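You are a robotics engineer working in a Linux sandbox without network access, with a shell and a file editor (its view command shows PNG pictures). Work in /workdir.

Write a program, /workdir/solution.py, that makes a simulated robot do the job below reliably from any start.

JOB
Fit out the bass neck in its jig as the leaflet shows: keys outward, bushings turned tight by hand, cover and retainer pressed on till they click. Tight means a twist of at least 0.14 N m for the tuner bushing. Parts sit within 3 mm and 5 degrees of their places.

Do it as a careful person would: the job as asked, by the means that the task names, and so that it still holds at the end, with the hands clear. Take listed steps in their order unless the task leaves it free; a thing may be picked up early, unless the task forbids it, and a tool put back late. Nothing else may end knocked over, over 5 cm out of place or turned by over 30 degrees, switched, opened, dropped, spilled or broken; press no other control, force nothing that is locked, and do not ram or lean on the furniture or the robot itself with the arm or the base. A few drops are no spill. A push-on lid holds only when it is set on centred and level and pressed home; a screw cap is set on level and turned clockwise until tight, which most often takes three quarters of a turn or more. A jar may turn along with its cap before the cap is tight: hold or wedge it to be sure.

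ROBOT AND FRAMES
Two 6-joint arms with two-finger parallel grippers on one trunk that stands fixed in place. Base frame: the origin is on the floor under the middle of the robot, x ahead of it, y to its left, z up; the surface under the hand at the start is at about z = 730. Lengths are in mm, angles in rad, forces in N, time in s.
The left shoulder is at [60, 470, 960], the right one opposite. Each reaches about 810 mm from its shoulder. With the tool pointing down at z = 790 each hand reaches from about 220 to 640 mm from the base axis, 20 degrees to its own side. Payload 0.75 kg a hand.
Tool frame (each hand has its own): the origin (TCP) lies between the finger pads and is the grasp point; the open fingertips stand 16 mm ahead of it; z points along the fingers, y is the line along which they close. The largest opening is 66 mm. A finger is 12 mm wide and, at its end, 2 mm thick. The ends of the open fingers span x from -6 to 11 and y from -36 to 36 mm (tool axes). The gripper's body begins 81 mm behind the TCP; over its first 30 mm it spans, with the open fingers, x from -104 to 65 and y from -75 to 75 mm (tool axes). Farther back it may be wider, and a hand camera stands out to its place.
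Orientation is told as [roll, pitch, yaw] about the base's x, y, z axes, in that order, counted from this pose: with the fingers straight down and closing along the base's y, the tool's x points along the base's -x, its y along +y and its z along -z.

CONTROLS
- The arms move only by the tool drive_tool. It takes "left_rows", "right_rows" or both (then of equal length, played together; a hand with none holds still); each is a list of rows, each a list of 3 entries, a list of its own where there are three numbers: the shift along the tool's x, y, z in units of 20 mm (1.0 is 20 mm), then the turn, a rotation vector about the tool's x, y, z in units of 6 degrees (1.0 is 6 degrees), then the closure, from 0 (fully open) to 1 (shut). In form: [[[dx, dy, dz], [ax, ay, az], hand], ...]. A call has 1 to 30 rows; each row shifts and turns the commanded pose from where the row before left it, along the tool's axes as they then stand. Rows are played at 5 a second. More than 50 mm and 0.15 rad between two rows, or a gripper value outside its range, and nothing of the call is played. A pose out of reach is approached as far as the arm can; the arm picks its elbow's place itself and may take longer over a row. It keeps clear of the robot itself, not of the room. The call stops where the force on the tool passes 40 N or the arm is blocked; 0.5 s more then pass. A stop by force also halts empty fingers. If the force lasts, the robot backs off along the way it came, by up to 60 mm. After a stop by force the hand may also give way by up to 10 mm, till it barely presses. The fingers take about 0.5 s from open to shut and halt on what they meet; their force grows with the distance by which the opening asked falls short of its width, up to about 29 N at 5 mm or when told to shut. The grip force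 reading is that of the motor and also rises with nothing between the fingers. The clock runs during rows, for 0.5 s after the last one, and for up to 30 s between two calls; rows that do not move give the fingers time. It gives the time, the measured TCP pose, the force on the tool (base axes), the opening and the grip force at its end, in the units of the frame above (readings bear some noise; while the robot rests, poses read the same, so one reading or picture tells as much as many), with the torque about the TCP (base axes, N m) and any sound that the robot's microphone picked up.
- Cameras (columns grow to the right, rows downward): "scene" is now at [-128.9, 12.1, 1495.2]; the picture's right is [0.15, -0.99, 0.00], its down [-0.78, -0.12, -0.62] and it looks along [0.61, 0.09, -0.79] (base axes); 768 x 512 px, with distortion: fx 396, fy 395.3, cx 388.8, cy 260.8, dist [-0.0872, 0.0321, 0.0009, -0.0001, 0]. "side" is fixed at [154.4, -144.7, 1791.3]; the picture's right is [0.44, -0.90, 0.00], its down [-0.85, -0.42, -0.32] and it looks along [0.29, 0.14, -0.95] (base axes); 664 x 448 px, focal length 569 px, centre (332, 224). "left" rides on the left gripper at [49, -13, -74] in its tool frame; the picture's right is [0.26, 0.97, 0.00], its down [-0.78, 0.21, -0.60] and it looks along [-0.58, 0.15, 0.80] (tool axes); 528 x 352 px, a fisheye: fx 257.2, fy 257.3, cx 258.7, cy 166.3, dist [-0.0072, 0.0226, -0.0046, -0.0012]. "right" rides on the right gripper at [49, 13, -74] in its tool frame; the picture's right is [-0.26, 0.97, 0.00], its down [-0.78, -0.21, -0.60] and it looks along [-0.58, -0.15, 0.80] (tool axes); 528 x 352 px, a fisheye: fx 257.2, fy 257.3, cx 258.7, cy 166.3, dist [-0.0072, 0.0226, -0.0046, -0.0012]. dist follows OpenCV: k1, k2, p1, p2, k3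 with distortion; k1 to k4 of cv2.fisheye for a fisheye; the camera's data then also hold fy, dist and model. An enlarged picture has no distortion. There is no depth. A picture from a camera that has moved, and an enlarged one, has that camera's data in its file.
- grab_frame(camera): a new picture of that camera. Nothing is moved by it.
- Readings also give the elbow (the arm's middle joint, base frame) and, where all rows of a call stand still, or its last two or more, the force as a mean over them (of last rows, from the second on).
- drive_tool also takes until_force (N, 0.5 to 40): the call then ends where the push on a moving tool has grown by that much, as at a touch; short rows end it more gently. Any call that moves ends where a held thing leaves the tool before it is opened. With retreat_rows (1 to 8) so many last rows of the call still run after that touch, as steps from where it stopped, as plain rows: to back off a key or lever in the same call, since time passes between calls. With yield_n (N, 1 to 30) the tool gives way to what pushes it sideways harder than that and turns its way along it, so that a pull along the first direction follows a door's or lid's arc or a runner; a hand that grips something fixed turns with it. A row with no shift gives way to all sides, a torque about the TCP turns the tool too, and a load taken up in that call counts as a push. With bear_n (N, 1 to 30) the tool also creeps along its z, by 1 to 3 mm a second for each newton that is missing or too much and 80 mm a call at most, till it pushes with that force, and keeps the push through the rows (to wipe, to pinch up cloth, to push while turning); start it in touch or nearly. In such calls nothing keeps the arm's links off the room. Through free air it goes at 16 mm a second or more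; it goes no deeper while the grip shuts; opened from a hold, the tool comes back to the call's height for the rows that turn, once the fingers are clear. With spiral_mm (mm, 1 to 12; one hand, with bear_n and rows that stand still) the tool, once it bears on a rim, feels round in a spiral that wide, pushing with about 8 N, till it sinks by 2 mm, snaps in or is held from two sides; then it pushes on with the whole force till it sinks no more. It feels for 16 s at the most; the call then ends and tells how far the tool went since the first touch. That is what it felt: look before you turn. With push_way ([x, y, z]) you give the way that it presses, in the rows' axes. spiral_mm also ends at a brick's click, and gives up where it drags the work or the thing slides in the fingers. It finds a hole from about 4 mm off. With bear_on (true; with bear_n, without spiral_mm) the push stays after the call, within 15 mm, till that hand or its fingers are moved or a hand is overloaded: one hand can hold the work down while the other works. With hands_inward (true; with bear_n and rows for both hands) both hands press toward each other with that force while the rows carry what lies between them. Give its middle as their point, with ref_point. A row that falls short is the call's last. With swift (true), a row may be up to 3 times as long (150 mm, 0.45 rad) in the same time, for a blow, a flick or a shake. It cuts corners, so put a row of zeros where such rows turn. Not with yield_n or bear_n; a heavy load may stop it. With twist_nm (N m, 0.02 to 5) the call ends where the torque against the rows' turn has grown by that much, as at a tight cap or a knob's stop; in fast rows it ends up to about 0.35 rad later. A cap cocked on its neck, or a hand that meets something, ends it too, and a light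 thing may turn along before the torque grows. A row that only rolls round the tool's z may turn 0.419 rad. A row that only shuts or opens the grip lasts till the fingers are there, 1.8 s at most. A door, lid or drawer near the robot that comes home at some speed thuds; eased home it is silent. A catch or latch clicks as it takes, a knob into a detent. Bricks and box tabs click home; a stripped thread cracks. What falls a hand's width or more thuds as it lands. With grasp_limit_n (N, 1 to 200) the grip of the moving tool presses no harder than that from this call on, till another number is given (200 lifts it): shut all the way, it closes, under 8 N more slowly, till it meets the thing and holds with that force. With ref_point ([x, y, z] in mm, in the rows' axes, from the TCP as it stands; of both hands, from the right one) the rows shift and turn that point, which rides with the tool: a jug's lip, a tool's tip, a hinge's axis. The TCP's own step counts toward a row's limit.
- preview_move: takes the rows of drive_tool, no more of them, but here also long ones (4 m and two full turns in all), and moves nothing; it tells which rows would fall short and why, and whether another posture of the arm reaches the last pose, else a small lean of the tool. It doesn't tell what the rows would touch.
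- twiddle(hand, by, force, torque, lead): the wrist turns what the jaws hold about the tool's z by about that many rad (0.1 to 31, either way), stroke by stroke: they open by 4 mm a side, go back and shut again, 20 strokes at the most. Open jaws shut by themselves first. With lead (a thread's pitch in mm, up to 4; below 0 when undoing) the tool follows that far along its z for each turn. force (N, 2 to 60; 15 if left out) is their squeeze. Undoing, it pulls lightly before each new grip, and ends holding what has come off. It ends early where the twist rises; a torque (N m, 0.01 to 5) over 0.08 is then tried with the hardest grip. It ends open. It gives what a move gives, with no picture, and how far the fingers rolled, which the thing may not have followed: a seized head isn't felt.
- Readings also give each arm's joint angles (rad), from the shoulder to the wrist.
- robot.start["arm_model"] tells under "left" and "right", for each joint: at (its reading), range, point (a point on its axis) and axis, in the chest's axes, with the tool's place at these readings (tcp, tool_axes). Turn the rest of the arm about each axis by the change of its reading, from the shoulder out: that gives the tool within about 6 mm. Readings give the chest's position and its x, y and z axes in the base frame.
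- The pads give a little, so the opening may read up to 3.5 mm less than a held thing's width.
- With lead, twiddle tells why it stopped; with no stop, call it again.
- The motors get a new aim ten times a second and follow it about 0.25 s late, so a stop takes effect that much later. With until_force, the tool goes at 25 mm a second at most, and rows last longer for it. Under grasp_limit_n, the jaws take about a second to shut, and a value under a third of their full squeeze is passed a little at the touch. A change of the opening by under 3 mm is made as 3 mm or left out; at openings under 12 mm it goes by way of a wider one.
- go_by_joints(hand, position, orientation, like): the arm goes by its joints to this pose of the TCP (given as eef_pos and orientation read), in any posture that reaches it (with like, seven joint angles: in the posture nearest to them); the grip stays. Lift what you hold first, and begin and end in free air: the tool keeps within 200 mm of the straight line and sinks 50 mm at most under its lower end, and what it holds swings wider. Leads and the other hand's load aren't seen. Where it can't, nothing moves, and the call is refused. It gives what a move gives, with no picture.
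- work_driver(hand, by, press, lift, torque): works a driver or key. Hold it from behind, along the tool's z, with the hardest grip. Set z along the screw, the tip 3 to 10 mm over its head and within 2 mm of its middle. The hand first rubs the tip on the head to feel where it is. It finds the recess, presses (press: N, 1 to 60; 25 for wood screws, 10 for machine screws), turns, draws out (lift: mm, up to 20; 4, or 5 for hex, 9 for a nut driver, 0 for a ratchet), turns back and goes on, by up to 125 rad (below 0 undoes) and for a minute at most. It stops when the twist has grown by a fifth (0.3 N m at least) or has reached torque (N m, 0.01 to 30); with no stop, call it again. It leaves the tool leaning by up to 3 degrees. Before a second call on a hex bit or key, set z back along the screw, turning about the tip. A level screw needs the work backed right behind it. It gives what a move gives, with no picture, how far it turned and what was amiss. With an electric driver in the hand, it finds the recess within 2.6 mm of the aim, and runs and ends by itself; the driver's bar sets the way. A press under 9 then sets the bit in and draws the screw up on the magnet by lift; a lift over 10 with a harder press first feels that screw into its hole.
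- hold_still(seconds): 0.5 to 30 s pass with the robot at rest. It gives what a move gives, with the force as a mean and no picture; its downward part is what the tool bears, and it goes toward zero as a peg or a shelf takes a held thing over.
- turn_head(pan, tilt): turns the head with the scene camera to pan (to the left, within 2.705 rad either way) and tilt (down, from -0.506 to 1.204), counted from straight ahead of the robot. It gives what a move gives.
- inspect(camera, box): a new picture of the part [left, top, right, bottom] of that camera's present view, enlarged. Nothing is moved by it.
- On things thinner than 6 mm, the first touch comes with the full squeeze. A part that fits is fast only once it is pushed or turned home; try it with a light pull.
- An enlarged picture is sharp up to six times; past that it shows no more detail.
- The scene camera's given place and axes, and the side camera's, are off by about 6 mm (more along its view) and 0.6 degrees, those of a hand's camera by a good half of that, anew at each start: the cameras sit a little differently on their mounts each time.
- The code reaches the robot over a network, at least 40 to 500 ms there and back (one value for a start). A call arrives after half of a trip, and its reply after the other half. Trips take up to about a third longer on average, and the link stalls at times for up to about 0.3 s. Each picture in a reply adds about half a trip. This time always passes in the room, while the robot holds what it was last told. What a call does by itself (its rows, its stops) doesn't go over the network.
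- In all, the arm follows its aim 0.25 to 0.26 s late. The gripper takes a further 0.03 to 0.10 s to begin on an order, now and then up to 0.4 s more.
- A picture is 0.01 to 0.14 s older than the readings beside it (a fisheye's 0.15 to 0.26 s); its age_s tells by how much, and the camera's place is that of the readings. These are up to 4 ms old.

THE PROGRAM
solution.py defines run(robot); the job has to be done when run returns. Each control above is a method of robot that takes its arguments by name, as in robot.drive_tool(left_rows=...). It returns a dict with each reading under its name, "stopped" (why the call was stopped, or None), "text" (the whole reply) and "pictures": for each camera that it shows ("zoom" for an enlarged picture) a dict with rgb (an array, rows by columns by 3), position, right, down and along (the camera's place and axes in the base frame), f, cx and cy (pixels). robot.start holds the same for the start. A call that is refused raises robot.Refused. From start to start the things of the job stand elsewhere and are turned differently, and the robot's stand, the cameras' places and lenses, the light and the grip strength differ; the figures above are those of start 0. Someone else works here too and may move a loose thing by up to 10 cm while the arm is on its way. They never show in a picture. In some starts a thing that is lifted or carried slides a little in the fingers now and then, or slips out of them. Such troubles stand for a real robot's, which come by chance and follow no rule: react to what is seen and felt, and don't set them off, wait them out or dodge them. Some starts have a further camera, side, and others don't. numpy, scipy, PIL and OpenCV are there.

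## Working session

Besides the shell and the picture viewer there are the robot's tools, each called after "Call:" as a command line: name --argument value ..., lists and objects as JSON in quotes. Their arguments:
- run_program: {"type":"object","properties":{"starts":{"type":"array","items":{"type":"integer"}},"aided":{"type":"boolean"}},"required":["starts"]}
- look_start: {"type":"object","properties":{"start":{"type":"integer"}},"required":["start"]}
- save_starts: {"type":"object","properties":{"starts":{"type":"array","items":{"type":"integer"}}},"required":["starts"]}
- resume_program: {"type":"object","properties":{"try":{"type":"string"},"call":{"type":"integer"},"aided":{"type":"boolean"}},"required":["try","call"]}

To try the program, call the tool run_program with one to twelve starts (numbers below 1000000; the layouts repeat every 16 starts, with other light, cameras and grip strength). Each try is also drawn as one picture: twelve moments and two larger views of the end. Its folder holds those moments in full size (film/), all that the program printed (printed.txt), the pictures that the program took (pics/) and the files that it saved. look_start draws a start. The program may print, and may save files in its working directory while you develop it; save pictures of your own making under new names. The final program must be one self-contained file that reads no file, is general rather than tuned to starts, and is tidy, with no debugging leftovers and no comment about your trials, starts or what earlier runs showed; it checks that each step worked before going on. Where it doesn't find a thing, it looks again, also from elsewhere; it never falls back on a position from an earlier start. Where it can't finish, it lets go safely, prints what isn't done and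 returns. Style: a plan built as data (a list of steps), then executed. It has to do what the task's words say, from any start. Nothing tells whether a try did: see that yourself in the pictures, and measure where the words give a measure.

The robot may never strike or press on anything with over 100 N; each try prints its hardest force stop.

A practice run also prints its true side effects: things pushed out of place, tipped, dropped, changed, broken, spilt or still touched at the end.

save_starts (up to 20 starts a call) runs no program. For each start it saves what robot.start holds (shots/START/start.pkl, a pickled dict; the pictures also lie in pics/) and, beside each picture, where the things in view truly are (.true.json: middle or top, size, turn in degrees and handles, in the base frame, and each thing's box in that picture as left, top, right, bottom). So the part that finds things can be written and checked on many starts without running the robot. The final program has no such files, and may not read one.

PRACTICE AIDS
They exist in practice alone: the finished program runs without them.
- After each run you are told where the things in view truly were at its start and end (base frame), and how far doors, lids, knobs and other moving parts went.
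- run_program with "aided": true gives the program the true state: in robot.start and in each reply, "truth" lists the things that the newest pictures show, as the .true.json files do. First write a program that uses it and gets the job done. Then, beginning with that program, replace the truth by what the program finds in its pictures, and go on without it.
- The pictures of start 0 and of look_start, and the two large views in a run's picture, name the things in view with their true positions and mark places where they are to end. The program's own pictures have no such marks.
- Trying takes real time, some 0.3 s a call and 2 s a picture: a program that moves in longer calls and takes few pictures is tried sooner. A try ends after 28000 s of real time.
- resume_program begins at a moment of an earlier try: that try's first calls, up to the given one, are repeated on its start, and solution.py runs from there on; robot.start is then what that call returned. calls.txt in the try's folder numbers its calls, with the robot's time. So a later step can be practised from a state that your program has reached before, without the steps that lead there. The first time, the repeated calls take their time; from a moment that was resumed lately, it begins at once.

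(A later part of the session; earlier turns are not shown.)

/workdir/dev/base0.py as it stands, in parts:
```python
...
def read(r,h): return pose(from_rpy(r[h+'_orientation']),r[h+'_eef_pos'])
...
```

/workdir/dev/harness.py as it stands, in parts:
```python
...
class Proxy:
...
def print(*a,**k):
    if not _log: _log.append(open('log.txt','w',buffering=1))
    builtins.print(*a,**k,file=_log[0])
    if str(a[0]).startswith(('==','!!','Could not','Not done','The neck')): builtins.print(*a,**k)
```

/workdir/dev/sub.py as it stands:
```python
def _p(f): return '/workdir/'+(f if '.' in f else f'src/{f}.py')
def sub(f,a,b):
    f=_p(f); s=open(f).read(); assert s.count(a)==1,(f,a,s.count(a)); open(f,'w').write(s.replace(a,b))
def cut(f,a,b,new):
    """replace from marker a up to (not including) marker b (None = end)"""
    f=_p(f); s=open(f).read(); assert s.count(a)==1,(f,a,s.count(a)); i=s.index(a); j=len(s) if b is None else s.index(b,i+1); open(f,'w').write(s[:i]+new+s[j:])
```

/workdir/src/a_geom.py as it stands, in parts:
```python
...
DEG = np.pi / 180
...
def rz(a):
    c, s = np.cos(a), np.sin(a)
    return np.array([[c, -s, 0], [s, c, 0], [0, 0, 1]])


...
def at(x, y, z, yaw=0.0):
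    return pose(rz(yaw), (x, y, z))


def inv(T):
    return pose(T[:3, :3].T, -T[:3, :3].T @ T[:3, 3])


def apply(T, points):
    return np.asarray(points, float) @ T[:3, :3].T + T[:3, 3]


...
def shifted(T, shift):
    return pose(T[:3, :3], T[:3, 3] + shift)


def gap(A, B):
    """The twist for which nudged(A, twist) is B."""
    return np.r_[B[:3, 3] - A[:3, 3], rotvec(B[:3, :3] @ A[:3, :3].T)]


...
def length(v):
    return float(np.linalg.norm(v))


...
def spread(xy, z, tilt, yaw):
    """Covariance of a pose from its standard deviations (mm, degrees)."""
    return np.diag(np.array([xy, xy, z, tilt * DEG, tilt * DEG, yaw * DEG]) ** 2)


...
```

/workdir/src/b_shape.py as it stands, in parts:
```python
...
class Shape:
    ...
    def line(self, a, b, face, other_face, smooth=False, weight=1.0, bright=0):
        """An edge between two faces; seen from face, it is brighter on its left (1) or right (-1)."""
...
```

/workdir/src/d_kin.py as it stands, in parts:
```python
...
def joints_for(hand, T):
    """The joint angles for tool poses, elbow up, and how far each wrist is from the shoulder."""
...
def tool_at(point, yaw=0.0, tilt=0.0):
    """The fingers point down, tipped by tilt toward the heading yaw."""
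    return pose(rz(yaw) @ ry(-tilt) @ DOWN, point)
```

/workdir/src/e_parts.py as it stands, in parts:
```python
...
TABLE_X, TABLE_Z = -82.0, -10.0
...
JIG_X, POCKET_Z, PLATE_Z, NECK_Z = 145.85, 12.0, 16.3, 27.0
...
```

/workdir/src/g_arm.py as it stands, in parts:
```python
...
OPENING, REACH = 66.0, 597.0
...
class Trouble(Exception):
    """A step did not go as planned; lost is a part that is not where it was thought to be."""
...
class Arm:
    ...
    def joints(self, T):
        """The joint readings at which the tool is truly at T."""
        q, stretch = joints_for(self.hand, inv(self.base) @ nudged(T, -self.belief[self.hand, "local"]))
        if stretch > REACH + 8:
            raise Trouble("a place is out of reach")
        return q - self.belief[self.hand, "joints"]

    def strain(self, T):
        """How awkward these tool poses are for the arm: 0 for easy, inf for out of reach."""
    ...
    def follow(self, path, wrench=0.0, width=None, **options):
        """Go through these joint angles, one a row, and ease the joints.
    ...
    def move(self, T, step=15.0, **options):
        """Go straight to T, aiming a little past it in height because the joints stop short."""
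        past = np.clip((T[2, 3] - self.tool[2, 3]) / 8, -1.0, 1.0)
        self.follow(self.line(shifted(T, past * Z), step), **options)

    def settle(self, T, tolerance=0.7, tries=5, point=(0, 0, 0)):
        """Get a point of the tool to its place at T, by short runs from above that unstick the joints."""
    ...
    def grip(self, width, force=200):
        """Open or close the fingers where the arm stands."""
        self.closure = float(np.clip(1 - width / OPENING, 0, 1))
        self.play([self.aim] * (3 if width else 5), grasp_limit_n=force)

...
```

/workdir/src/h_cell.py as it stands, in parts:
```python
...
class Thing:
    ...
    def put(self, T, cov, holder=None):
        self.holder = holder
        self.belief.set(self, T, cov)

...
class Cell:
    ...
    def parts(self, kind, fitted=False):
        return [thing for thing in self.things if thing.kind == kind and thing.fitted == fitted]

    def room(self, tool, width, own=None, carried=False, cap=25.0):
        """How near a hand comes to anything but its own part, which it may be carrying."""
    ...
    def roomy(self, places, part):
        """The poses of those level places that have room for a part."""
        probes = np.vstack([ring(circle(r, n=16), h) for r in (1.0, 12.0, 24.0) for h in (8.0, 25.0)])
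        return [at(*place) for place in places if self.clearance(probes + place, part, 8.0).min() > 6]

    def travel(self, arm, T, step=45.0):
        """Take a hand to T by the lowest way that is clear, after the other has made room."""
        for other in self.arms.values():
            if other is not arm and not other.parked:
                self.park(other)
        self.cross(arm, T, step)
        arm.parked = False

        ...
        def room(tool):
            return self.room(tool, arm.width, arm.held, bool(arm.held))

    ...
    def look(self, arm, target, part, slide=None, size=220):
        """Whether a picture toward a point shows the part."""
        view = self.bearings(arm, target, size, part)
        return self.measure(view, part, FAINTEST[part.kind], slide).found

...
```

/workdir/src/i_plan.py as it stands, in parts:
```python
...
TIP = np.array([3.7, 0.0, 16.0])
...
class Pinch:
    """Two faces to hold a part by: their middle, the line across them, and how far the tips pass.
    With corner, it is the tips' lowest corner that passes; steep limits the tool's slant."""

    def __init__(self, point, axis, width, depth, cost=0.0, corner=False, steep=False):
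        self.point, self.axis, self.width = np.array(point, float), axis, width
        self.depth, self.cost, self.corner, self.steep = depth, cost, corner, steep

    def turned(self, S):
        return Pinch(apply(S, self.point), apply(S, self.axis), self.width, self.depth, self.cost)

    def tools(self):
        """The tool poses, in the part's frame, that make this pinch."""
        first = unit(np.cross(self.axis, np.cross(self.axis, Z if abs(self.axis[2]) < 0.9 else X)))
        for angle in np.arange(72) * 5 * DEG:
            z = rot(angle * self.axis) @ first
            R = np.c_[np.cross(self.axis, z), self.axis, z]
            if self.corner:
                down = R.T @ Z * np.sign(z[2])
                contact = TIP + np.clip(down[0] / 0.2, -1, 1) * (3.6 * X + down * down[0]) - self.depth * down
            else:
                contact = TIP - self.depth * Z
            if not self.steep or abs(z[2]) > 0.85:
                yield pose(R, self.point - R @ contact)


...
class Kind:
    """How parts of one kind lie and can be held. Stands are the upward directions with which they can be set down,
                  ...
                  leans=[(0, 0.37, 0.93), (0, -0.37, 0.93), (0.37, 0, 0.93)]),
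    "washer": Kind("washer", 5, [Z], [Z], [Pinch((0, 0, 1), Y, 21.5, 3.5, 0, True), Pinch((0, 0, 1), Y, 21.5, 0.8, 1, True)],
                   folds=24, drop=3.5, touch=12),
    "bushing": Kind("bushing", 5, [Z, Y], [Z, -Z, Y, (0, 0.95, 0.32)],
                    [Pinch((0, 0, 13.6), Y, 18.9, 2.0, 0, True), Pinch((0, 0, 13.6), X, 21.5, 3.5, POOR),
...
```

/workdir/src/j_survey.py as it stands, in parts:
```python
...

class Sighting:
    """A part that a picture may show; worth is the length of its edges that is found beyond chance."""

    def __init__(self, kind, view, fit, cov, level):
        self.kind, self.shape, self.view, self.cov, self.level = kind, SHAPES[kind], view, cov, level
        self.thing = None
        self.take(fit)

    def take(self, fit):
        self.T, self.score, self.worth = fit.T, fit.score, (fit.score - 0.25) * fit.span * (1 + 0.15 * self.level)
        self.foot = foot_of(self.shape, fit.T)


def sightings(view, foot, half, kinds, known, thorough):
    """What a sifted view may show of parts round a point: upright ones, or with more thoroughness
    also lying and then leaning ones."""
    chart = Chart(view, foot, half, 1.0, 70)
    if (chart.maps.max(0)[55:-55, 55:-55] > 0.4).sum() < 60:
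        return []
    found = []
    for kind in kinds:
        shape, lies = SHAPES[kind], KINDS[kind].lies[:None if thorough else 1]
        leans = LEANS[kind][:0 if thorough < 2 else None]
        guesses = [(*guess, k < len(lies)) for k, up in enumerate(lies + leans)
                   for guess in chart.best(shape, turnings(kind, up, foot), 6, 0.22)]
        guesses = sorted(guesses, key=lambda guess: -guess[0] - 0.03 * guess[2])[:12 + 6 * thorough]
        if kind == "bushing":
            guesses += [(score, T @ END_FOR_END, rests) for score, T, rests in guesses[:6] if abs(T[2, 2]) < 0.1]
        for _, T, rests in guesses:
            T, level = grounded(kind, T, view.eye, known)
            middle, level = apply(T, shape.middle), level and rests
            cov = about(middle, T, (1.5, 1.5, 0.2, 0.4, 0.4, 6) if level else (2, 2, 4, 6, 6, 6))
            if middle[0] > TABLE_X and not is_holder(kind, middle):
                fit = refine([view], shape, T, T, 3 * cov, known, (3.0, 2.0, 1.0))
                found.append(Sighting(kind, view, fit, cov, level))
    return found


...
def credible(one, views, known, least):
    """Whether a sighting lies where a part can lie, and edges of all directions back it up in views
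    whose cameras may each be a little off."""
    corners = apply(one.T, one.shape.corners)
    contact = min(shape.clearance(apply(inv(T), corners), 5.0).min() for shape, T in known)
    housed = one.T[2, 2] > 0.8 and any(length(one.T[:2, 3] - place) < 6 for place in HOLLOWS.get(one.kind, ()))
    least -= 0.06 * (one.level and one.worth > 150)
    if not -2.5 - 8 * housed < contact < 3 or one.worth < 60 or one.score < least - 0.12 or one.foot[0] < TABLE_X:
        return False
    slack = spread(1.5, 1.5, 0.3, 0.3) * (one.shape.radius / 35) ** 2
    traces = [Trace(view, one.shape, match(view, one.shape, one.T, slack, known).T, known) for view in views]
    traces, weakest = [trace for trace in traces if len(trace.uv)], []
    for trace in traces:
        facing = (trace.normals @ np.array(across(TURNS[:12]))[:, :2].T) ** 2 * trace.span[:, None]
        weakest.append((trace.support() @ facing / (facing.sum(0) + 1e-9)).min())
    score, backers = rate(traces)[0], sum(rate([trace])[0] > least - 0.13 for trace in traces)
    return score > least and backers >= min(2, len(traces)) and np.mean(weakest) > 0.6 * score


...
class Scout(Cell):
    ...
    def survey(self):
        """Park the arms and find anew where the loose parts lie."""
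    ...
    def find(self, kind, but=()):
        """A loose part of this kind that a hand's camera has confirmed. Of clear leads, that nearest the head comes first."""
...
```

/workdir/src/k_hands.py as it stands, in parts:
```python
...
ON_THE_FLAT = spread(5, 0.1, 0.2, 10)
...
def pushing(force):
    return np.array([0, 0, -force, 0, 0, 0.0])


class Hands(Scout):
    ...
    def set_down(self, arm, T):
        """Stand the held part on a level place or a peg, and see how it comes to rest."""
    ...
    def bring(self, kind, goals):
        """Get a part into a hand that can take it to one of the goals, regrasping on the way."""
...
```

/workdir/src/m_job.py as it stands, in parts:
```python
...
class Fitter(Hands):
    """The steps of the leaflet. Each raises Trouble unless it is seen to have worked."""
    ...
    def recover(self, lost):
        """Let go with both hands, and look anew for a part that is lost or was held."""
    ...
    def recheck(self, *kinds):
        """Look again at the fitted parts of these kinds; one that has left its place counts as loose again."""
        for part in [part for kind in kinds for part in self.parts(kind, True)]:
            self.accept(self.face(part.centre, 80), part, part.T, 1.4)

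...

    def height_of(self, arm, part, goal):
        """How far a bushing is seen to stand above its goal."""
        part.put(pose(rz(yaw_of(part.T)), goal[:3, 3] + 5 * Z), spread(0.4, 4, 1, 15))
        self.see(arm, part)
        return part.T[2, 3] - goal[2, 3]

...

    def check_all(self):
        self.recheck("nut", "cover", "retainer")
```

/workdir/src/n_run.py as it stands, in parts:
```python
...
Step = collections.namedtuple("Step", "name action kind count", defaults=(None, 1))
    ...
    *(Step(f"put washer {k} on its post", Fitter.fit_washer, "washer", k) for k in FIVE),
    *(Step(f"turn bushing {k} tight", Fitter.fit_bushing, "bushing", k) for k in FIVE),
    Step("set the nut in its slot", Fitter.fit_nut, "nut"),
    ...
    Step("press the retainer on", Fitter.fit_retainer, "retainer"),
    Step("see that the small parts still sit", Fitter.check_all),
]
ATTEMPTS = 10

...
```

```bash
cd /workdir; cat > dev/r31.py <<'E'
import pickle,glob,sys,numpy as np
R=[]
for d in sorted(glob.glob('/workdir/runs/'+sys.argv[1]+'*')):
    for r in pickle.load(open(d+'/rows.pkl','rb')): r['s']=d[-3:]; R.append(r)
for t in sorted({r['tilt'] for r in R}):
    print('tilt',t)
    for r in sorted([r for r in R if r['tilt']==t],key=lambda r:r['d']):
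        print(' ',r['s'],r['call'],'want %.1f d %.1f d2 %.1f side %.1f z %.1f z2 %.1f roll %.1f F %.0f w %.1f st %.0f'%tuple(r[k] for k in('want','d','d2','side','z','z2','roll','F','w','st')),r['res'],np.round(r.get('inside',[]),1))
E
python3 dev/r31.py 065
```

```text
tilt -30.0
  516 492 want -2.0 d -3.3 d2 -2.4 side 1.3 z 1.2 z2 1.0 roll -0.4 F 6 w 20.7 st 535 ok [-3.   0.1 -0.7]
  436 340 want -2.0 d -2.5 d2 -3.2 side 0.7 z 1.1 z2 1.1 roll -0.2 F 7 w 0.0 st 537 open []
  516 442 want -0.7 d -2.2 d2 -3.1 side 0.2 z 1.0 z2 1.0 roll -0.0 F 8 w 20.5 st 541 ok [-3.2  0.1 -1. ]
  436 90 want -2.0 d -1.9 d2 -1.7 side 0.8 z 1.5 z2 1.4 roll 0.2 F 8 w 20.7 st 537 ok [-1.9  0.1 -0.1]
  516 283 want -2.0 d -1.7 d2 -1.1 side 0.9 z 1.1 z2 1.1 roll -0.2 F 6 w 21.3 st 536 ok [-1.4  0.2  0.1]
  436 169 want -0.7 d -1.6 d2 -1.4 side 0.6 z 1.0 z2 1.0 roll -0.1 F 6 w 20.7 st 540 ok [-1.   0.  -0.1]
  524 374 want -2.0 d -1.4 d2 -2.3 side -0.6 z 1.3 z2 1.3 roll 0.3 F 11 w 20.7 st 520 ok [-2.6  0.1 -0.4]
  436 530 want -0.7 d -1.2 d2 -1.2 side 1.2 z 1.1 z2 1.1 roll -0.3 F 6 w 21.1 st 535 ok [-1.5  0.1 -0.1]
  524 250 want -2.0 d -0.5 d2 -1.3 side 0.1 z 1.0 z2 1.2 roll 0.4 F 9 w 20.7 st 517 ok [-1.7  0.1  0.1]
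  444 426 want -2.0 d -0.3 d2 -1.3 side 0.3 z 1.0 z2 1.3 roll 0.4 F 10 w 20.7 st 519 ok [-1.9  0.  -0.2]
  444 442 want -0.7 d -0.2 d2 -0.6 side 0.5 z 1.0 z2 1.1 roll 0.3 F 10 w 20.7 st 518 ok [-0.8  0.1  0.4]
  516 234 want -0.7 d -0.2 d2 0.5 side 0.2 z 1.0 z2 1.1 roll 0.2 F 9 w 20.7 st 542 ok [1.1 0.3 1.3]
  436 411 want 0.7 d -0.2 d2 -0.0 side -0.3 z 1.0 z2 1.2 roll -0.1 F 10 w 20.7 st 542 ok [0.1 0.1 0.8]
  436 106 want 0.7 d -0.1 d2 -0.4 side -0.3 z 1.3 z2 1.2 roll -0.3 F 6 w 20.7 st 540 ok [ 0.6 -0.   0.6]
  516 346 want 0.7 d 0.0 d2 0.4 side 0.3 z 1.1 z2 1.0 roll -0.2 F 5 w 20.5 st 542 ok [0.  0.2 0.9]
  444 198 want -0.7 d 0.1 d2 -0.6 side 0.9 z 0.8 z2 1.0 roll 0.3 F 11 w 20.7 st 518 ok [-0.7  0.1  0.1]
  524 234 want -0.7 d 0.1 d2 -0.5 side 1.7 z 1.1 z2 1.2 roll 0.4 F 11 w 20.7 st 517 ok [-1.   0.1  0.4]
  444 115 want -2.0 d 0.4 d2 -1.1 side -0.9 z 0.6 z2 2.2 roll -0.1 F 9 w 0.0 st 517 open []
  516 120 want 0.7 d 0.5 d2 1.1 side 1.5 z 1.6 z2 1.1 roll -0.2 F 6 w 20.7 st 538 ok [1.  0.1 1.1]
  436 184 want 2.0 d 0.8 d2 0.2 side 0.8 z 1.2 z2 1.0 roll -0.3 F 5 w 20.7 st 542 ok [ 0.8 -0.   0.9]
  516 137 want 2.0 d 0.8 d2 1.5 side 0.4 z 2.2 z2 0.9 roll -0.4 F 7 w 20.7 st 537 ok [1.2 0.4 1.5]
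  524 516 want -0.7 d 0.8 d2 0.1 side 0.8 z 1.3 z2 1.1 roll -0.1 F 7 w 20.7 st 519 ok [0.4 0.3 1. ]
  436 366 want 2.0 d 1.0 d2 1.7 side 1.5 z 1.1 z2 1.0 roll -0.2 F 5 w 20.7 st 550 ok [ 1.9 -0.   1.5]
  444 337 want 0.7 d 1.2 d2 0.6 side 0.5 z 0.9 z2 0.9 roll 0.2 F 13 w 20.7 st 517 ok [ 1.3 -0.   1.1]
  516 381 want 2.0 d 1.5 d2 2.1 side 1.5 z 1.0 z2 0.9 roll -0.1 F 7 w 20.7 st 543 lift []
  524 444 want 0.7 d 1.8 d2 1.4 side 0.5 z 1.3 z2 1.4 roll 0.3 F 6 w 20.7 st 516 ok [0.8 0.3 1.6]
  516 426 want 3.3 d 2.0 d2 1.9 side -0.8 z 1.6 z2 0.9 roll -0.3 F 7 w 20.2 st 540 lift []
  444 233 want 0.7 d 2.0 d2 0.4 side 0.5 z 1.2 z2 1.3 roll 0.2 F 12 w 20.7 st 517 ok [1.3 0.1 1.3]
  444 530 want 0.7 d 2.1 d2 1.5 side 0.5 z 1.1 z2 1.2 roll 0.3 F 11 w 20.7 st 515 ok [3.3 0.  2. ]
  524 390 want 2.0 d 2.2 d2 2.6 side 1.5 z 1.3 z2 1.3 roll 0.1 F 8 w 20.7 st 515 lift []
  444 91 want 3.3 d 2.6 d2 3.3 side 1.0 z 0.9 z2 1.1 roll -0.3 F 10 w 19.1 st 515 lift []
  524 325 want 3.3 d 2.7 d2 2.9 side -1.1 z 2.0 z2 1.1 roll -0.6 F 8 w 20.7 st 517 ok [2.5 0.2 1.9]
  524 284 want 2.0 d 2.7 d2 3.1 side 1.5 z 0.9 z2 1.1 roll 0.1 F 9 w 20.0 st 515 lift []
  524 219 want 0.7 d 2.8 d2 1.1 side 1.7 z 1.1 z2 1.3 roll 0.3 F 11 w 20.7 st 514 ok [0.7 0.1 1.5]
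  516 203 want 3.3 d 2.9 d2 2.4 side 1.3 z 0.8 z2 0.9 roll 0.2 F 7 w 20.7 st 547 lift []
  444 545 want 3.3 d 3.0 d2 1.4 side 0.4 z 1.2 z2 1.2 roll 0.1 F 6 w 20.7 st 516 ok [ 0.4 -0.1  1. ]
  436 200 want 3.3 d 3.0 d2 3.5 side 0.1 z 1.3 z2 1.3 roll -0.2 F 11 w 20.7 st 544 lift []
  444 458 want 2.0 d 3.1 d2 2.2 side 1.7 z 1.0 z2 0.9 roll 0.4 F 11 w 20.7 st 516 ok [1.5 0.1 1.6]
  444 128 want 2.0 d 3.1 d2 3.1 side -0.3 z 0.4 z2 0.5 roll 0.1 F 9 w 19.6 st 516 lift []
  436 353 want 3.3 d 3.5 d2 3.4 side 0.3 z 0.6 z2 1.1 roll -0.0 F 8 w 18.5 st 553 lift []
  524 297 want 3.3 d 4.2 d2 3.9 side 0.4 z 1.3 z2 1.4 roll -0.1 F 6 w 18.1 st 514 lift []
  444 489 want 3.3 d 4.7 d2 3.1 side 2.0 z 1.2 z2 2.1 roll 0.3 F 11 w 0.0 st 516 open []
tilt 25.0
  436 231 want -2.0 d -2.6 d2 -2.6 side 0.5 z 0.4 z2 0.2 roll 0.0 F 12 w 20.7 st 554 ok [ 2.6  0.1 -1. ]
  516 364 want -0.7 d -1.7 d2 -3.1 side 0.3 z 0.7 z2 0.5 roll 0.0 F 8 w 20.7 st 554 ok [ 1.4  0.3 -1. ]
  436 382 want -2.0 d -1.5 d2 -1.8 side 0.6 z 0.1 z2 0.2 roll 0.0 F 8 w 20.7 st 553 ok [ 0.4  0.2 -0.8]
  436 248 want -0.7 d -1.4 d2 -1.6 side -0.3 z 0.5 z2 0.8 roll 0.1 F 7 w 20.7 st 552 ok [ 1.7 -0.1 -0.4]
  516 300 want -2.0 d -1.2 d2 -1.8 side -0.0 z 0.3 z2 0.6 roll 0.1 F 9 w 20.7 st 555 ok [ 1.   0.1 -0.6]
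  444 560 want -2.0 d -1.0 d2 -1.5 side 0.8 z 0.8 z2 0.9 roll 0.0 F 7 w 20.7 st 529 ok [ 0.6 -0.  -0.5]
  436 397 want -0.7 d -0.8 d2 -2.1 side 0.1 z 0.7 z2 0.7 roll 0.1 F 10 w 20.7 st 553 ok [ 0.5  0.1 -0.8]
  516 330 want -2.0 d -0.6 d2 -2.1 side 0.8 z 0.2 z2 0.4 roll 0.1 F 10 w 20.9 st 555 ok [ 1.9 -0.  -0.8]
  444 353 want -2.0 d -0.6 d2 -2.2 side 1.1 z 0.6 z2 1.0 roll 0.2 F 12 w 20.7 st 530 ok [ 2.  -0.2 -0.6]
  444 140 want -2.0 d -0.5 d2 -0.9 side -0.4 z 0.4 z2 0.6 roll 0.2 F 11 w 20.7 st 529 ok [ 1.2 -0.  -0.1]
  444 322 want -0.7 d -0.3 d2 -0.8 side 0.2 z 0.6 z2 0.5 roll -0.0 F 9 w 20.7 st 526 ok [ 0.3  0.1 -0. ]
  516 93 want -0.7 d 0.0 d2 0.4 side -1.5 z 0.1 z2 0.2 roll -0.2 F 10 w 20.7 st 554 ok [-1.7  0.2  0.3]
  436 460 want 0.7 d 0.1 d2 -0.6 side -0.6 z 0.3 z2 0.5 roll 0.1 F 7 w 20.7 st 553 ok [0.2 0.2 0.1]
  436 308 want 0.7 d 0.3 d2 0.4 side -1.0 z 0.5 z2 0.6 roll -0.2 F 11 w 20.7 st 560 ok [-0.8  0.2  0.7]
  524 430 want -0.7 d 0.4 d2 -0.8 side 0.2 z 0.5 z2 0.8 roll -0.1 F 12 w 20.7 st 528 ok [0.6 0.1 0.2]
  524 202 want 0.7 d 1.1 d2 0.3 side 0.0 z 0.5 z2 0.9 roll -0.0 F 9 w 20.7 st 526 ok [-0.5  0.2  0.9]
  524 159 want -2.0 d 1.2 d2 -1.7 side 0.4 z 0.6 z2 1.7 roll 0.3 F 10 w 0.0 st 536 open []
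  524 105 want -0.7 d 1.2 d2 0.4 side -0.8 z 0.6 z2 0.8 roll -0.1 F 10 w 20.7 st 529 ok [-1.3  0.1  0.6]
  516 171 want 2.0 d 1.2 d2 1.4 side 0.2 z 0.6 z2 0.4 roll -0.1 F 7 w 20.7 st 550 ok [-2.   0.2  0.7]
  444 248 want -0.7 d 1.5 d2 1.0 side -0.3 z 0.7 z2 1.3 roll 0.2 F 11 w 20.5 st 526 ok [-0.3 -0.1  1.3]
  524 131 want 2.0 d 1.7 d2 1.2 side -0.7 z 0.4 z2 0.7 roll 0.1 F 11 w 20.7 st 526 ok [-1.6  0.1  0.9]
  436 514 want 2.0 d 2.0 d2 1.8 side -0.0 z 0.4 z2 0.4 roll -0.1 F 10 w 20.7 st 567 ok [-1.9 -0.   1. ]
  444 411 want 0.7 d 2.3 d2 0.6 side 0.1 z 0.5 z2 0.7 roll -0.0 F 10 w 20.7 st 534 ok [-0.7  0.1  0.7]
  516 458 want 2.0 d 2.5 d2 0.8 side -0.6 z 0.6 z2 0.9 roll -0.1 F 11 w 20.5 st 553 ok [-0.9  0.1  1. ]
  436 122 want 2.0 d 2.5 d2 1.8 side -0.1 z 0.8 z2 0.7 roll -0.1 F 4 w 20.7 st 551 ok [-1.4 -0.1  1.2]
  516 250 want 0.7 d 2.6 d2 1.2 side 0.2 z 0.5 z2 0.7 roll -0.1 F 13 w 20.7 st 552 ok [-1.9  0.1  0.7]
  444 170 want 0.7 d 2.7 d2 0.9 side -0.4 z 0.6 z2 0.6 roll -0.1 F 11 w 20.5 st 527 ok [-0.7 -0.   0.7]
  516 534 want 0.7 d 3.0 d2 1.5 side 0.1 z 0.4 z2 0.9 roll 0.1 F 8 w 20.7 st 557 ok [-1.8  0.   1.2]
  444 384 want 3.3 d 3.1 d2 3.1 side 0.5 z 0.7 z2 0.8 roll -0.0 F 10 w 20.7 st 525 ok [-3.4 -0.1  1.5]
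  436 499 want 3.3 d 3.1 d2 2.8 side 0.1 z 0.7 z2 0.9 roll 0.0 F 8 w 20.0 st 565 lift []
  524 309 want 0.7 d 3.2 d2 1.0 side -0.2 z 0.8 z2 0.5 roll -0.3 F 10 w 20.7 st 528 ok [-1.1 -0.1  0.8]
  436 264 want 3.3 d 3.4 d2 2.5 side 0.2 z 0.7 z2 0.5 roll -0.0 F 7 w 20.7 st 549 ok [-1.7  0.   1.6]
  444 368 want 2.0 d 3.6 d2 2.9 side -0.3 z 0.6 z2 1.1 roll -0.0 F 11 w 20.7 st 524 ok [-2.6 -0.   1.9]
  524 471 want 2.0 d 3.7 d2 1.6 side -0.8 z 0.8 z2 1.2 roll -0.2 F 11 w 20.7 st 524 ok [-2.4 -0.   1.5]
  516 566 want 3.3 d 3.9 d2 1.6 side 0.3 z 0.5 z2 0.6 roll -0.3 F 12 w 20.7 st 549 lift []
  516 266 want 3.3 d 4.3 d2 1.5 side 0.4 z 0.6 z2 0.7 roll -0.3 F 10 w 20.7 st 551 ok [-1.4  0.2  1.3]
  444 184 want 2.0 d 4.4 d2 2.7 side 0.2 z 0.1 z2 -0.2 roll 0.2 F 7 w 20.7 st 525 lift []
  516 412 want 3.3 d 4.4 d2 3.8 side -0.1 z 0.8 z2 0.8 roll 0.0 F 6 w 19.8 st 550 lift []
  524 119 want 3.3 d 5.2 d2 3.6 side -0.6 z 0.5 z2 2.2 roll -0.2 F 11 w 0.0 st 521 open []
tilt 40.0
  444 292 want -2.0 d -4.6 d2 -4.6 side 0.9 z 0.7 z2 0.4 roll 0.3 F 8 w 20.7 st 508 ok [ 3.   0.  -3.1]
  444 306 want -0.7 d -3.4 d2 -2.3 side 1.7 z 1.0 z2 0.9 roll 0.7 F 7 w 20.7 st 507 ok [ 2.3  0.  -1.1]
  444 518 want -2.0 d -3.4 d2 -3.9 side 0.8 z 0.9 z2 1.0 roll 0.2 F 7 w 18.4 st 508 lift []
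  524 358 want -2.0 d -3.3 d2 -1.3 side 0.8 z 1.9 z2 0.8 roll 0.7 F 6 w 20.7 st 507 ok [ 1.6  0.  -0.5]
  444 575 want -0.7 d -2.4 d2 -2.1 side -0.8 z 1.0 z2 0.9 roll 0.6 F 4 w 20.7 st 508 ok [ 2.   0.2 -0.7]
  516 395 want -2.0 d -1.6 d2 -2.0 side 0.0 z 0.6 z2 0.7 roll -0.0 F 10 w 20.5 st 536 ok [ 1.6  0.2 -0.8]
  436 138 want -2.0 d -1.2 d2 -2.3 side -0.5 z 0.7 z2 0.5 roll 0.0 F 6 w 20.7 st 536 ok [ 2.6  0.1 -1.2]
  436 443 want -2.0 d -0.9 d2 -1.5 side 0.4 z 0.8 z2 0.9 roll -0.1 F 7 w 20.7 st 529 ok [ 1.7 -0.2 -0.7]
  516 186 want -2.0 d -0.8 d2 -0.7 side 1.1 z 0.8 z2 1.0 roll 0.4 F 9 w 20.5 st 535 ok [0.6 0.3 0.3]
  524 91 want -2.0 d -0.5 d2 -0.4 side -0.7 z 0.9 z2 0.9 roll 0.0 F 6 w 20.7 st 515 ok [-0.5  0.3  0.5]
  524 171 want -0.7 d -0.4 d2 -1.8 side -0.8 z 0.9 z2 0.8 roll -0.3 F 13 w 20.7 st 512 ok [ 1.   0.3 -0.5]
  436 323 want -0.7 d -0.2 d2 -0.3 side -0.8 z 0.7 z2 0.8 roll 0.1 F 12 w 20.7 st 536 ok [ 0.3 -0.   0.1]
  516 550 want -0.7 d 0.3 d2 0.4 side 0.1 z 0.8 z2 0.8 roll -0.0 F 9 w 20.7 st 535 ok [-0.3  0.   0.8]
  516 315 want -0.7 d 0.4 d2 -0.1 side 1.3 z 0.7 z2 0.8 roll 0.2 F 12 w 20.7 st 536 ok [-0.1  0.1  0.5]
  436 152 want -0.7 d 0.5 d2 -0.3 side 0.2 z 0.6 z2 0.6 roll 0.2 F 8 w 20.7 st 534 ok [0.2 0.  0.2]
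  444 156 want -0.7 d 0.6 d2 -0.0 side -0.1 z 1.1 z2 1.0 roll -0.3 F 7 w 20.5 st 512 ok [0.4 0.  0.6]
  444 215 want 0.7 d 0.9 d2 0.1 side -0.1 z 1.0 z2 1.3 roll -0.1 F 6 w 20.7 st 512 ok [-0.4  0.1  0.9]
  516 475 want 0.7 d 0.9 d2 1.8 side -0.3 z 0.8 z2 0.8 roll -0.0 F 7 w 20.7 st 533 ok [-1.   0.   1.7]
  524 268 want 2.0 d 1.1 d2 0.2 side -1.3 z 0.9 z2 0.9 roll -0.0 F 13 w 20.7 st 511 ok [-1.2  0.   0.6]
  524 488 want -0.7 d 1.3 d2 -0.7 side -0.5 z 0.8 z2 0.5 roll 0.1 F 9 w 20.7 st 514 ok [-1.   0.3 -0. ]
  444 473 want 0.7 d 1.4 d2 -0.2 side 0.3 z 1.1 z2 1.1 roll -0.4 F 7 w 20.7 st 513 ok [-1.6 -0.   0.2]
  436 279 want 0.7 d 1.4 d2 1.7 side -0.4 z 0.9 z2 1.2 roll -0.0 F 9 w 20.7 st 534 ok [-0.5  0.   1.8]
  524 414 want 2.0 d 1.5 d2 1.5 side -0.6 z 0.8 z2 0.8 roll 0.5 F 5 w 20.7 st 509 ok [-0.7  0.1  1.6]
  516 216 want 0.7 d 1.6 d2 1.0 side 1.1 z 0.9 z2 1.0 roll -0.2 F 10 w 20.7 st 535 ok [-0.9  0.3  1.4]
  436 487 want 0.7 d 1.8 d2 1.4 side -0.4 z 0.9 z2 1.8 roll -0.3 F 6 w 12.9 st 537 open []
  524 342 want 0.7 d 1.8 d2 1.5 side -1.3 z 0.7 z2 0.8 roll 0.1 F 9 w 20.7 st 512 ok [-1.2 -0.   1.5]
  444 275 want 2.0 d 2.4 d2 1.3 side -0.6 z 0.7 z2 0.8 roll -0.0 F 5 w 20.7 st 516 ok [-2.   0.   0.9]
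  516 154 want 2.0 d 2.5 d2 1.3 side -1.5 z 0.7 z2 0.8 roll -0.1 F 11 w 20.7 st 532 ok [-0.7  0.2  1.5]
  524 187 want 0.7 d 2.8 d2 1.2 side -1.1 z 0.8 z2 1.6 roll 0.2 F 9 w 20.7 st 505 ok [-1.3  0.1  1.7]
  516 509 want 3.3 d 3.0 d2 3.0 side -1.0 z 0.7 z2 0.7 roll 0.0 F 7 w 20.7 st 532 lift []
  516 523 want 2.0 d 3.1 d2 1.1 side 0.1 z 1.0 z2 2.2 roll 0.3 F 9 w 0.0 st 537 open []
  436 214 want 2.0 d 3.2 d2 2.3 side 0.9 z 0.7 z2 1.0 roll 0.2 F 8 w 20.7 st 534 ok [-2.6 -0.   1.8]
  436 427 want 2.0 d 3.2 d2 2.4 side 0.5 z 0.7 z2 1.0 roll 0.2 F 8 w 20.7 st 532 ok [-2.4 -0.   1.9]
  444 502 want 3.3 d 3.4 d2 3.2 side -0.4 z 0.9 z2 1.1 roll -0.1 F 9 w 20.7 st 510 ok [-3.4  0.   2.3]
  524 147 want 3.3 d 3.5 d2 3.8 side 0.7 z 0.9 z2 1.3 roll 0.3 F 8 w 0.0 st 512 open []
  444 399 want 2.0 d 3.9 d2 3.3 side -0.4 z 0.8 z2 1.3 roll 0.1 F 7 w 0.0 st 512 open []
  436 475 want 3.3 d 4.0 d2 3.1 side 1.4 z 0.9 z2 1.0 roll 0.4 F 8 w 0.0 st 531 open []
  516 108 want 3.3 d 4.2 d2 2.6 side 0.6 z 0.7 z2 2.3 roll 0.2 F 10 w 0.0 st 531 open []
  524 402 want 3.3 d 4.2 d2 4.4 side 0.3 z 1.0 z2 0.9 roll 0.2 F 7 w 15.2 st 512 open []
  436 295 want 3.3 d 4.5 d2 3.2 side -1.3 z 0.7 z2 1.0 roll 0.1 F 5 w 0.0 st 530 open []
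```

```bash
cd /workdir; python3 - <<'E'
exec(open('/workdir/dev/sub.py').read())
sub('i_plan','''    With corner, it is the tips' lowest corner that passes; steep limits the tool's slant."""

    def __init__(self, point, axis, width, depth, cost=0.0, corner=False, steep=False):
        self.point, self.axis, self.width = np.array(point, float), axis, width
        self.depth, self.cost, self.corner, self.steep = depth, cost, corner, steep
''','''    With corner, it is the tips' lowest corner that passes, and the middle lies so far inside that corner.
    Steep limits the tool's slant."""

    def __init__(self, point, axis, width, depth, cost=0.0, corner=False, inside=1.6, steep=False):
        self.point, self.axis, self.width = np.array(point, float), axis, width
        self.depth, self.cost, self.corner, self.inside, self.steep = depth, cost, corner, inside, steep
''')
sub('i_plan','''                contact = TIP + np.clip(down[0] / 0.2, -1, 1) * (3.6 * X + down * down[0]) - self.depth * down
''','''                outward = (5.2 - self.inside) * X + (self.inside - 0.6) * down * down[0]
                contact = TIP + np.clip(down[0] / 0.2, -1, 1) * outward - self.depth * down
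''')
sub('i_plan','''    "washer": Kind("washer", 5, [Z], [Z], [Pinch((0, 0, 1), Y, 21.5, 3.5, 0, True), Pinch((0, 0, 1), Y, 21.5, 0.8, 1, True)],
''','''    "washer": Kind("washer", 5, [Z], [Z],
                   [Pinch((0, 0, 1), Y, 21.5, 3.5, 0, True), Pinch((0, 0, 1), Y, 21.5, 0.8, 1, True, inside=-0.7)],
''')
sub('j_survey','''class Sighting:''','''def is_known(shape, T, known):
    """Whether what looks like a part at T is one that is accounted for already."""
    return any(other is shape and length(apply(T, shape.middle) - apply(place, shape.middle)) < 8 for other, place in known)


class Sighting:''')
sub('j_survey','''                found.append(Sighting(kind, view, fit, cov, level))
    return found
''','''                found.append(Sighting(kind, view, fit, cov, level))
    return [one for one in found if not is_known(one.shape, one.T, known)]
''')
sub('j_survey','''    if not -2.5 - 8 * housed < contact < 3 or one.worth < 60 or one.score < least - 0.12 or one.foot[0] < TABLE_X:
        return False
''','''    if (not -2.5 - 8 * housed < contact < 3 or one.worth < 60 or one.score < least - 0.12 or one.foot[0] < TABLE_X
            or is_known(one.shape, one.T, known)):
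        return False
''')
sub('m_job','''    def height_of(self''','''    def check_washers(self):
        self.recheck("washer")

    def height_of(self''')
sub('m_job','def check_all(self)','def check_small_parts(self)')
sub('n_run','Fitter.check_all','Fitter.check_small_parts')
sub('n_run','''    *(Step(f"turn bushing''','''    Step("see that each post has its washer", Fitter.check_washers),
    *(Step(f"turn bushing''')
sub('n_run','ATTEMPTS = 10','ATTEMPTS = 15')
E
cat > dev/e32.py <<'E'
def run(robot):
    rb=Proxy(robot); f=Fitter(rb); f.survey(); rng=np.random.default_rng(int(abs(robot.start['left_eef_pos'][0])*10))
    t0=time.time()
    part=f.find('washer')
    spots=f.roomy([(JIG_X,y,POCKET_Z) for y in (-130,-100)]+[(66,y,0) for y in (-110,-130,-90,-150,-70)],part)
    arm,part,goal=f.bring('washer',[spots[0]]); f.set_down(arm,goal); home=spots[0][:3,3]
    arm=f.arms['right']
    opts=[(t,d,b,a) for t,d in ((0,5.2),(15,1.6),(25,2.7),(25,.5),(35,0)) for b,a in ((0,4.5),(2,4.5),(5,4.5),(2,7),(4,8))]
    trials=[o for _ in range(4) for o in rng.permutation(opts)]
    rows=[]
    for tilt,delta,bear,amp in trials:
        if time.time()-t0>420: break
        try: part=[p for p in f.parts('washer') if p.sure and abs(p.T[2,3]-home[2])<3][-1]
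        except IndexError: break
        try:
            def tool(yaw,up=0.):
                return tool_at(np.r_[part.T[:2,3],home[2]+up]-delta*rz(yaw)@X,yaw,tilt*DEG)@at(-8.9,0,-16)
            yaws=np.arange(72)*5*DEG; cs=arm.strain(np.array([tool(y) for y in yaws]))+rng.uniform(0,.4,72)
            yaw=next(yaws[k] for k in np.argsort(cs) if np.isfinite(cs[k]) and f.room(tool(yaws[k],4),41.5,part)>1)
            T=tool(yaw); y=T[:3,1]; s=1 if (home-part.T[:3,3])@y>0 else -1; p0=part.T[:3,3].copy()
            arm.closure=1-34/OPENING
            f.travel(arm,tool(yaw,26))
            arm.settle(shifted(T,5*Z),1.0,3); bearing=pushing(bear)
            arm.follow(arm.line(shifted(T,-.5*Z),3),bearing); arm.grip(24.5)
            off=[gap(T,arm.tool)[:3]]; Fs=[arm.force[2]]
            for sg in (-s*.4,s):
                arm.follow([arm.joints(shifted(T,sg*amp*y))]*1,bearing); off.append(gap(T,arm.tool)[:3]); Fs.append(arm.force[2])
            w=arm.width; arm.grip(34); arm.move(shifted(arm.tool,28*Z),9)
            part.put(shifted(part.T,s*2*y),spread(3,.1,.2,3))
            if not f.look(arm,part.centre,part,ON_THE_FLAT): raise Trouble('unseen',part)
            rows.append(dict(tilt=tilt,delta=delta,bear=bear,amp=amp,tool=[s*o@y for o in off],z=[o[2] for o in off],F=Fs,moved=s*(part.T[:3,3]-p0)@y,along=(part.T[:3,3]-p0)@rz(yaw)@X,d=delta-off[-1]@rz(yaw)@X,w=w,st=float(joints_for('right',inv(arm.base)@T)[1])))
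        except Trouble as e:
            print('trouble',e)
            try: f.recover(part)
            except Trouble: pass
        except StopIteration: continue
        pickle.dump(rows,open('rows.pkl','wb'))
    print('== done',rb.calls,len(rows))
E
dev/mk dev/e32.py; git -C /workdir status 2>/dev/null | head -1; grep -n "inside" src/i_plan.py
```

```text
15:    With corner, it is the tips' lowest corner that passes, and the middle lies so far inside that corner.
18:    def __init__(self, point, axis, width, depth, cost=0.0, corner=False, inside=1.6, steep=False):
20:        self.depth, self.cost, self.corner, self.inside, self.steep = depth, cost, corner, inside, steep
33:                outward = (5.2 - self.inside) * X + (self.inside - 0.6) * down * down[0]
87:                   [Pinch((0, 0, 1), Y, 21.5, 3.5, 0, True), Pinch((0, 0, 1), Y, 21.5, 0.8, 1, True, inside=-0.7)],
```

Call:
run_program --starts '[526,519,513,522]'

```text
start 526: the program ran to its end; ended at 469 s after 284 calls; force stops 0; side effects: none; picture: runs/066_start526/film.png
truly, at the start (base frame, mm): bass neck middle [344.0, 195.0, 753.0], turned -90.0 degrees; bass tuner middle [590.0, 490.0, 766.0], turned -90.0 degrees; tuner washer middle [416.0, 425.0, 749.0], turned -90.0 degrees; bass tuner middle [590.0, 428.0, 766.0], turned -90.0 degrees; tuner washer middle [416.0, 369.0, 749.0], turned -90.0 degrees; bass tuner middle [679.0, 437.0, 766.0], turned -130.0 degrees; tuner washer middle [416.0, 313.0, 749.0], turned -90.0 degrees; bass tuner middle [675.0, 343.0, 766.0], turned -57.0 degrees; tuner washer middle [416.0, 257.0, 749.0], turned -90.0 degrees; bass tuner middle [590.0, 242.0, 766.0], turned -90.0 degrees; tuner washer middle [416.0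, 201.0, 749.0], turned -90.0 degrees; bone nut middle [271.0, -191.0, 734.0], turned 169.0 degrees; tuner bushing middle [388.0, -209.0, 748.0], turned -43.0 degrees; tuner bushing middle [446.0, -291.0, 748.0], turned -173.0 degrees; tuner bushing middle [497.0, -197.0, 748.0], turned -90.0 degrees; tuner bushing middle [543.0, -304.0, 738.0], turned -105.0 degrees
truly, at the end (base frame, mm): bass neck middle [344.0, 195.0, 753.0], turned -90.0 degrees; bass tuner middle [590.0, 490.0, 766.0], turned -90.0 degrees; tuner washer middle [416.0, 425.0, 749.0], turned -90.0 degrees; bass tuner middle [590.0, 428.0, 766.0], turned -90.0 degrees; tuner washer middle [416.0, 369.0, 749.0], turned -90.0 degrees; bass tuner middle [679.0, 437.0, 766.0], turned -130.0 degrees; tuner washer middle [416.0, 313.0, 749.0], turned -90.0 degrees; bass tuner middle [675.0, 343.0, 766.0], turned -57.0 degrees; tuner washer middle [416.0, 257.0, 749.0], turned -90.0 degrees; bass tuner middle [590.0, 242.0, 766.0], turned -90.0 degrees; tuner washer middle [489.0, 68.0, 753.0], turned -36.0 degrees; bone nut middle [271.0, -191.0, 734.0], turned 169.0 degrees; tuner bushing middle [388.0, -209.0, 748.0], turned -43.0 degrees; tuner bushing middle [446.0, -291.0, 748.0], turned -173.0 degrees; tuner bushing middle [497.0, -197.0, 748.0], turned -90.0 degrees; tuner bushing middle [543.0, -304.0, 738.0], turned -105.0 degrees
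== done 284 20

start 519: the program ran to its end; ended at 1005 s after 595 calls; force stops 0; side effects: none; picture: runs/066_start519/film.png
truly, at the start (base frame, mm): bass neck middle [394.0, 46.0, 753.0], turned -90.0 degrees; bass tuner middle [634.0, 376.0, 766.0], turned 178.0 degrees; tuner washer middle [466.0, 275.0, 749.0], turned -90.0 degrees; bass tuner middle [640.0, 278.0, 766.0], turned -90.0 degrees; tuner washer middle [466.0, 219.0, 749.0], turned -90.0 degrees; bass tuner middle [640.0, 216.0, 766.0], turned -90.0 degrees; tuner washer middle [466.0, 163.0, 749.0], turned -90.0 degrees; bass tuner middle [740.0, 193.0, 766.0], turned -58.0 degrees; tuner washer middle [466.0, 107.0, 749.0], turned -90.0 degrees; bass tuner middle [640.0, 92.0, 766.0], turned -90.0 degrees; tuner washer middle [466.0, 51.0, 749.0], turned -90.0 degrees; bone nut middle [595.0, -348.0, 744.0], turned -35.0 degrees; tuner bushing middle [438.0, -354.0, 748.0], turned -122.0 degrees; tuner bushing middle [472.0, -453.0, 738.0], turned 162.0 degrees; tuner bushing middle [552.0, -366.0, 748.0], turned -104.0 degrees; tuner bushing middle [579.0, -496.0, 738.0], turned -15.0 degrees
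truly, at the end (base frame, mm): bass neck middle [394.0, 46.0, 753.0], turned -90.0 degrees; bass tuner middle [634.0, 376.0, 766.0], turned 178.0 degrees; tuner washer middle [466.0, 275.0, 749.0], turned -90.0 degrees; bass tuner middle [640.0, 278.0, 766.0], turned -90.0 degrees; tuner washer middle [466.0, 219.0, 749.0], turned -90.0 degrees; bass tuner middle [640.0, 216.0, 766.0], turned -90.0 degrees; tuner washer middle [466.0, 163.0, 749.0], turned -90.0 degrees; bass tuner middle [740.0, 193.0, 766.0], turned -58.0 degrees; tuner washer middle [466.0, 107.0, 749.0], turned -90.0 degrees; bass tuner middle [640.0, 92.0, 766.0], turned -90.0 degrees; tuner washer middle [541.0, -84.0, 753.0], turned -141.0 degrees; bone nut middle [595.0, -348.0, 744.0], turned -35.0 degrees; tuner bushing middle [438.0, -354.0, 748.0], turned -122.0 degrees; tuner bushing middle [472.0, -453.0, 738.0], turned 162.0 degrees; tuner bushing middle [552.0, -366.0, 748.0], turned -104.0 degrees; tuner bushing middle [579.0, -496.0, 738.0], turned -15.0 degrees
== done 595 52

start 513: the program ran to its end; ended at 1050 s after 560 calls; force stops 0; side effects: none; picture: runs/066_start513/film.png
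truly, at the start (base frame, mm): bass neck middle [294.0, -5.0, 753.0], turned -90.0 degrees; bass tuner middle [574.0, 339.0, 766.0], turned -36.0 degrees; tuner washer middle [366.0, 225.0, 749.0], turned -90.0 degrees; bass tuner middle [596.0, 223.0, 766.0], turned -116.0 degrees; tuner washer middle [366.0, 169.0, 749.0], turned -90.0 degrees; bass tuner middle [621.0, 137.0, 766.0], turned -9.0 degrees; tuner washer middle [366.0, 113.0, 749.0], turned -90.0 degrees; bass tuner middle [540.0, 104.0, 766.0], turned -90.0 degrees; tuner washer middle [366.0, 57.0, 749.0], turned -90.0 degrees; bass tuner middle [634.0, 60.0, 766.0], turned -80.0 degrees; tuner washer middle [366.0, 1.0, 749.0], turned -90.0 degrees; bone nut middle [302.0, -416.0, 744.0], turned 88.0 degrees; tuner bushing middle [370.0, -412.0, 748.0], turned 178.0 degrees; tuner bushing middle [390.0, -492.0, 748.0], turned -4.0 degrees; tuner bushing middle [445.0, -384.0, 748.0], turned 170.0 degrees; tuner bushing middle [465.0, -479.0, 748.0], turned -123.0 degrees
truly, at the end (base frame, mm): bass neck middle [294.0, -5.0, 753.0], turned -90.0 degrees; bass tuner middle [574.0, 339.0, 766.0], turned -36.0 degrees; tuner washer middle [366.0, 225.0, 749.0], turned -90.0 degrees; bass tuner middle [596.0, 223.0, 766.0], turned -116.0 degrees; tuner washer middle [366.0, 169.0, 749.0], turned -90.0 degrees; bass tuner middle [621.0, 137.0, 766.0], turned -9.0 degrees; tuner washer middle [366.0, 113.0, 749.0], turned -90.0 degrees; bass tuner middle [540.0, 104.0, 766.0], turned -90.0 degrees; tuner washer middle [366.0, 57.0, 749.0], turned -90.0 degrees; bass tuner middle [634.0, 60.0, 766.0], turned -80.0 degrees; tuner washer middle [440.0, -132.0, 753.0], turned -90.0 degrees; bone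 nut middle [302.0, -416.0, 744.0], turned 88.0 degrees; tuner bushing middle [370.0, -412.0, 748.0], turned 178.0 degrees; tuner bushing middle [390.0, -492.0, 748.0], turned -4.0 degrees; tuner bushing middle [445.0, -384.0, 748.0], turned 170.0 degrees; tuner bushing middle [465.0, -479.0, 748.0], turned -123.0 degrees
== done 560 47

start 522: the program ran to its end; ended at 1038 s after 587 calls; force stops 0; side effects: none; picture: runs/066_start522/film.png
truly, at the start (base frame, mm): bass neck middle [294.0, 95.0, 753.0], turned -90.0 degrees; bass tuner middle [546.0, 362.0, 766.0], turned 173.0 degrees; tuner washer middle [366.0, 325.0, 749.0], turned -90.0 degrees; bass tuner middle [622.0, 368.0, 766.0], turned 3.0 degrees; tuner washer middle [366.0, 269.0, 749.0], turned -90.0 degrees; bass tuner middle [540.0, 266.0, 766.0], turned -90.0 degrees; tuner washer middle [366.0, 213.0, 749.0], turned -90.0 degrees; bass tuner middle [540.0, 204.0, 766.0], turned -90.0 degrees; tuner washer middle [366.0, 157.0, 749.0], turned -90.0 degrees; bass tuner middle [626.0, 178.0, 766.0], turned 173.0 degrees; tuner washer middle [366.0, 101.0, 749.0], turned -90.0 degrees; bone nut middle [366.0, -164.0, 744.0], turned 14.0 degrees; tuner bushing middle [385.0, -323.0, 748.0], turned -72.0 degrees; tuner bushing middle [415.0, -405.0, 738.0], turned 21.0 degrees; tuner bushing middle [445.0, -332.0, 748.0], turned -158.0 degrees; tuner bushing middle [485.0, -402.0, 738.0], turned -1.0 degrees
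truly, at the end (base frame, mm): bass neck middle [295.0, 95.0, 753.0], turned -90.0 degrees; bass tuner middle [546.0, 362.0, 766.0], turned 173.0 degrees; tuner washer middle [367.0, 325.0, 749.0], turned -90.0 degrees; bass tuner middle [622.0, 368.0, 766.0], turned 3.0 degrees; tuner washer middle [367.0, 269.0, 749.0], turned -90.0 degrees; bass tuner middle [540.0, 266.0, 766.0], turned -90.0 degrees; tuner washer middle [367.0, 213.0, 749.0], turned -90.0 degrees; bass tuner middle [540.0, 204.0, 766.0], turned -90.0 degrees; tuner washer middle [367.0, 157.0, 749.0], turned -90.0 degrees; bass tuner middle [626.0, 178.0, 766.0], turned 173.0 degrees; tuner washer middle [438.0, -31.0, 753.0], turned -61.0 degrees; bone nut middle [366.0, -164.0, 744.0], turned 14.0 degrees; tuner bushing middle [385.0, -323.0, 748.0], turned -72.0 degrees; tuner bushing middle [415.0, -405.0, 738.0], turned 21.0 degrees; tuner bushing middle [445.0, -332.0, 748.0], turned -158.0 degrees; tuner bushing middle [485.0, -402.0, 738.0], turned -1.0 degrees
== done 587 49
```

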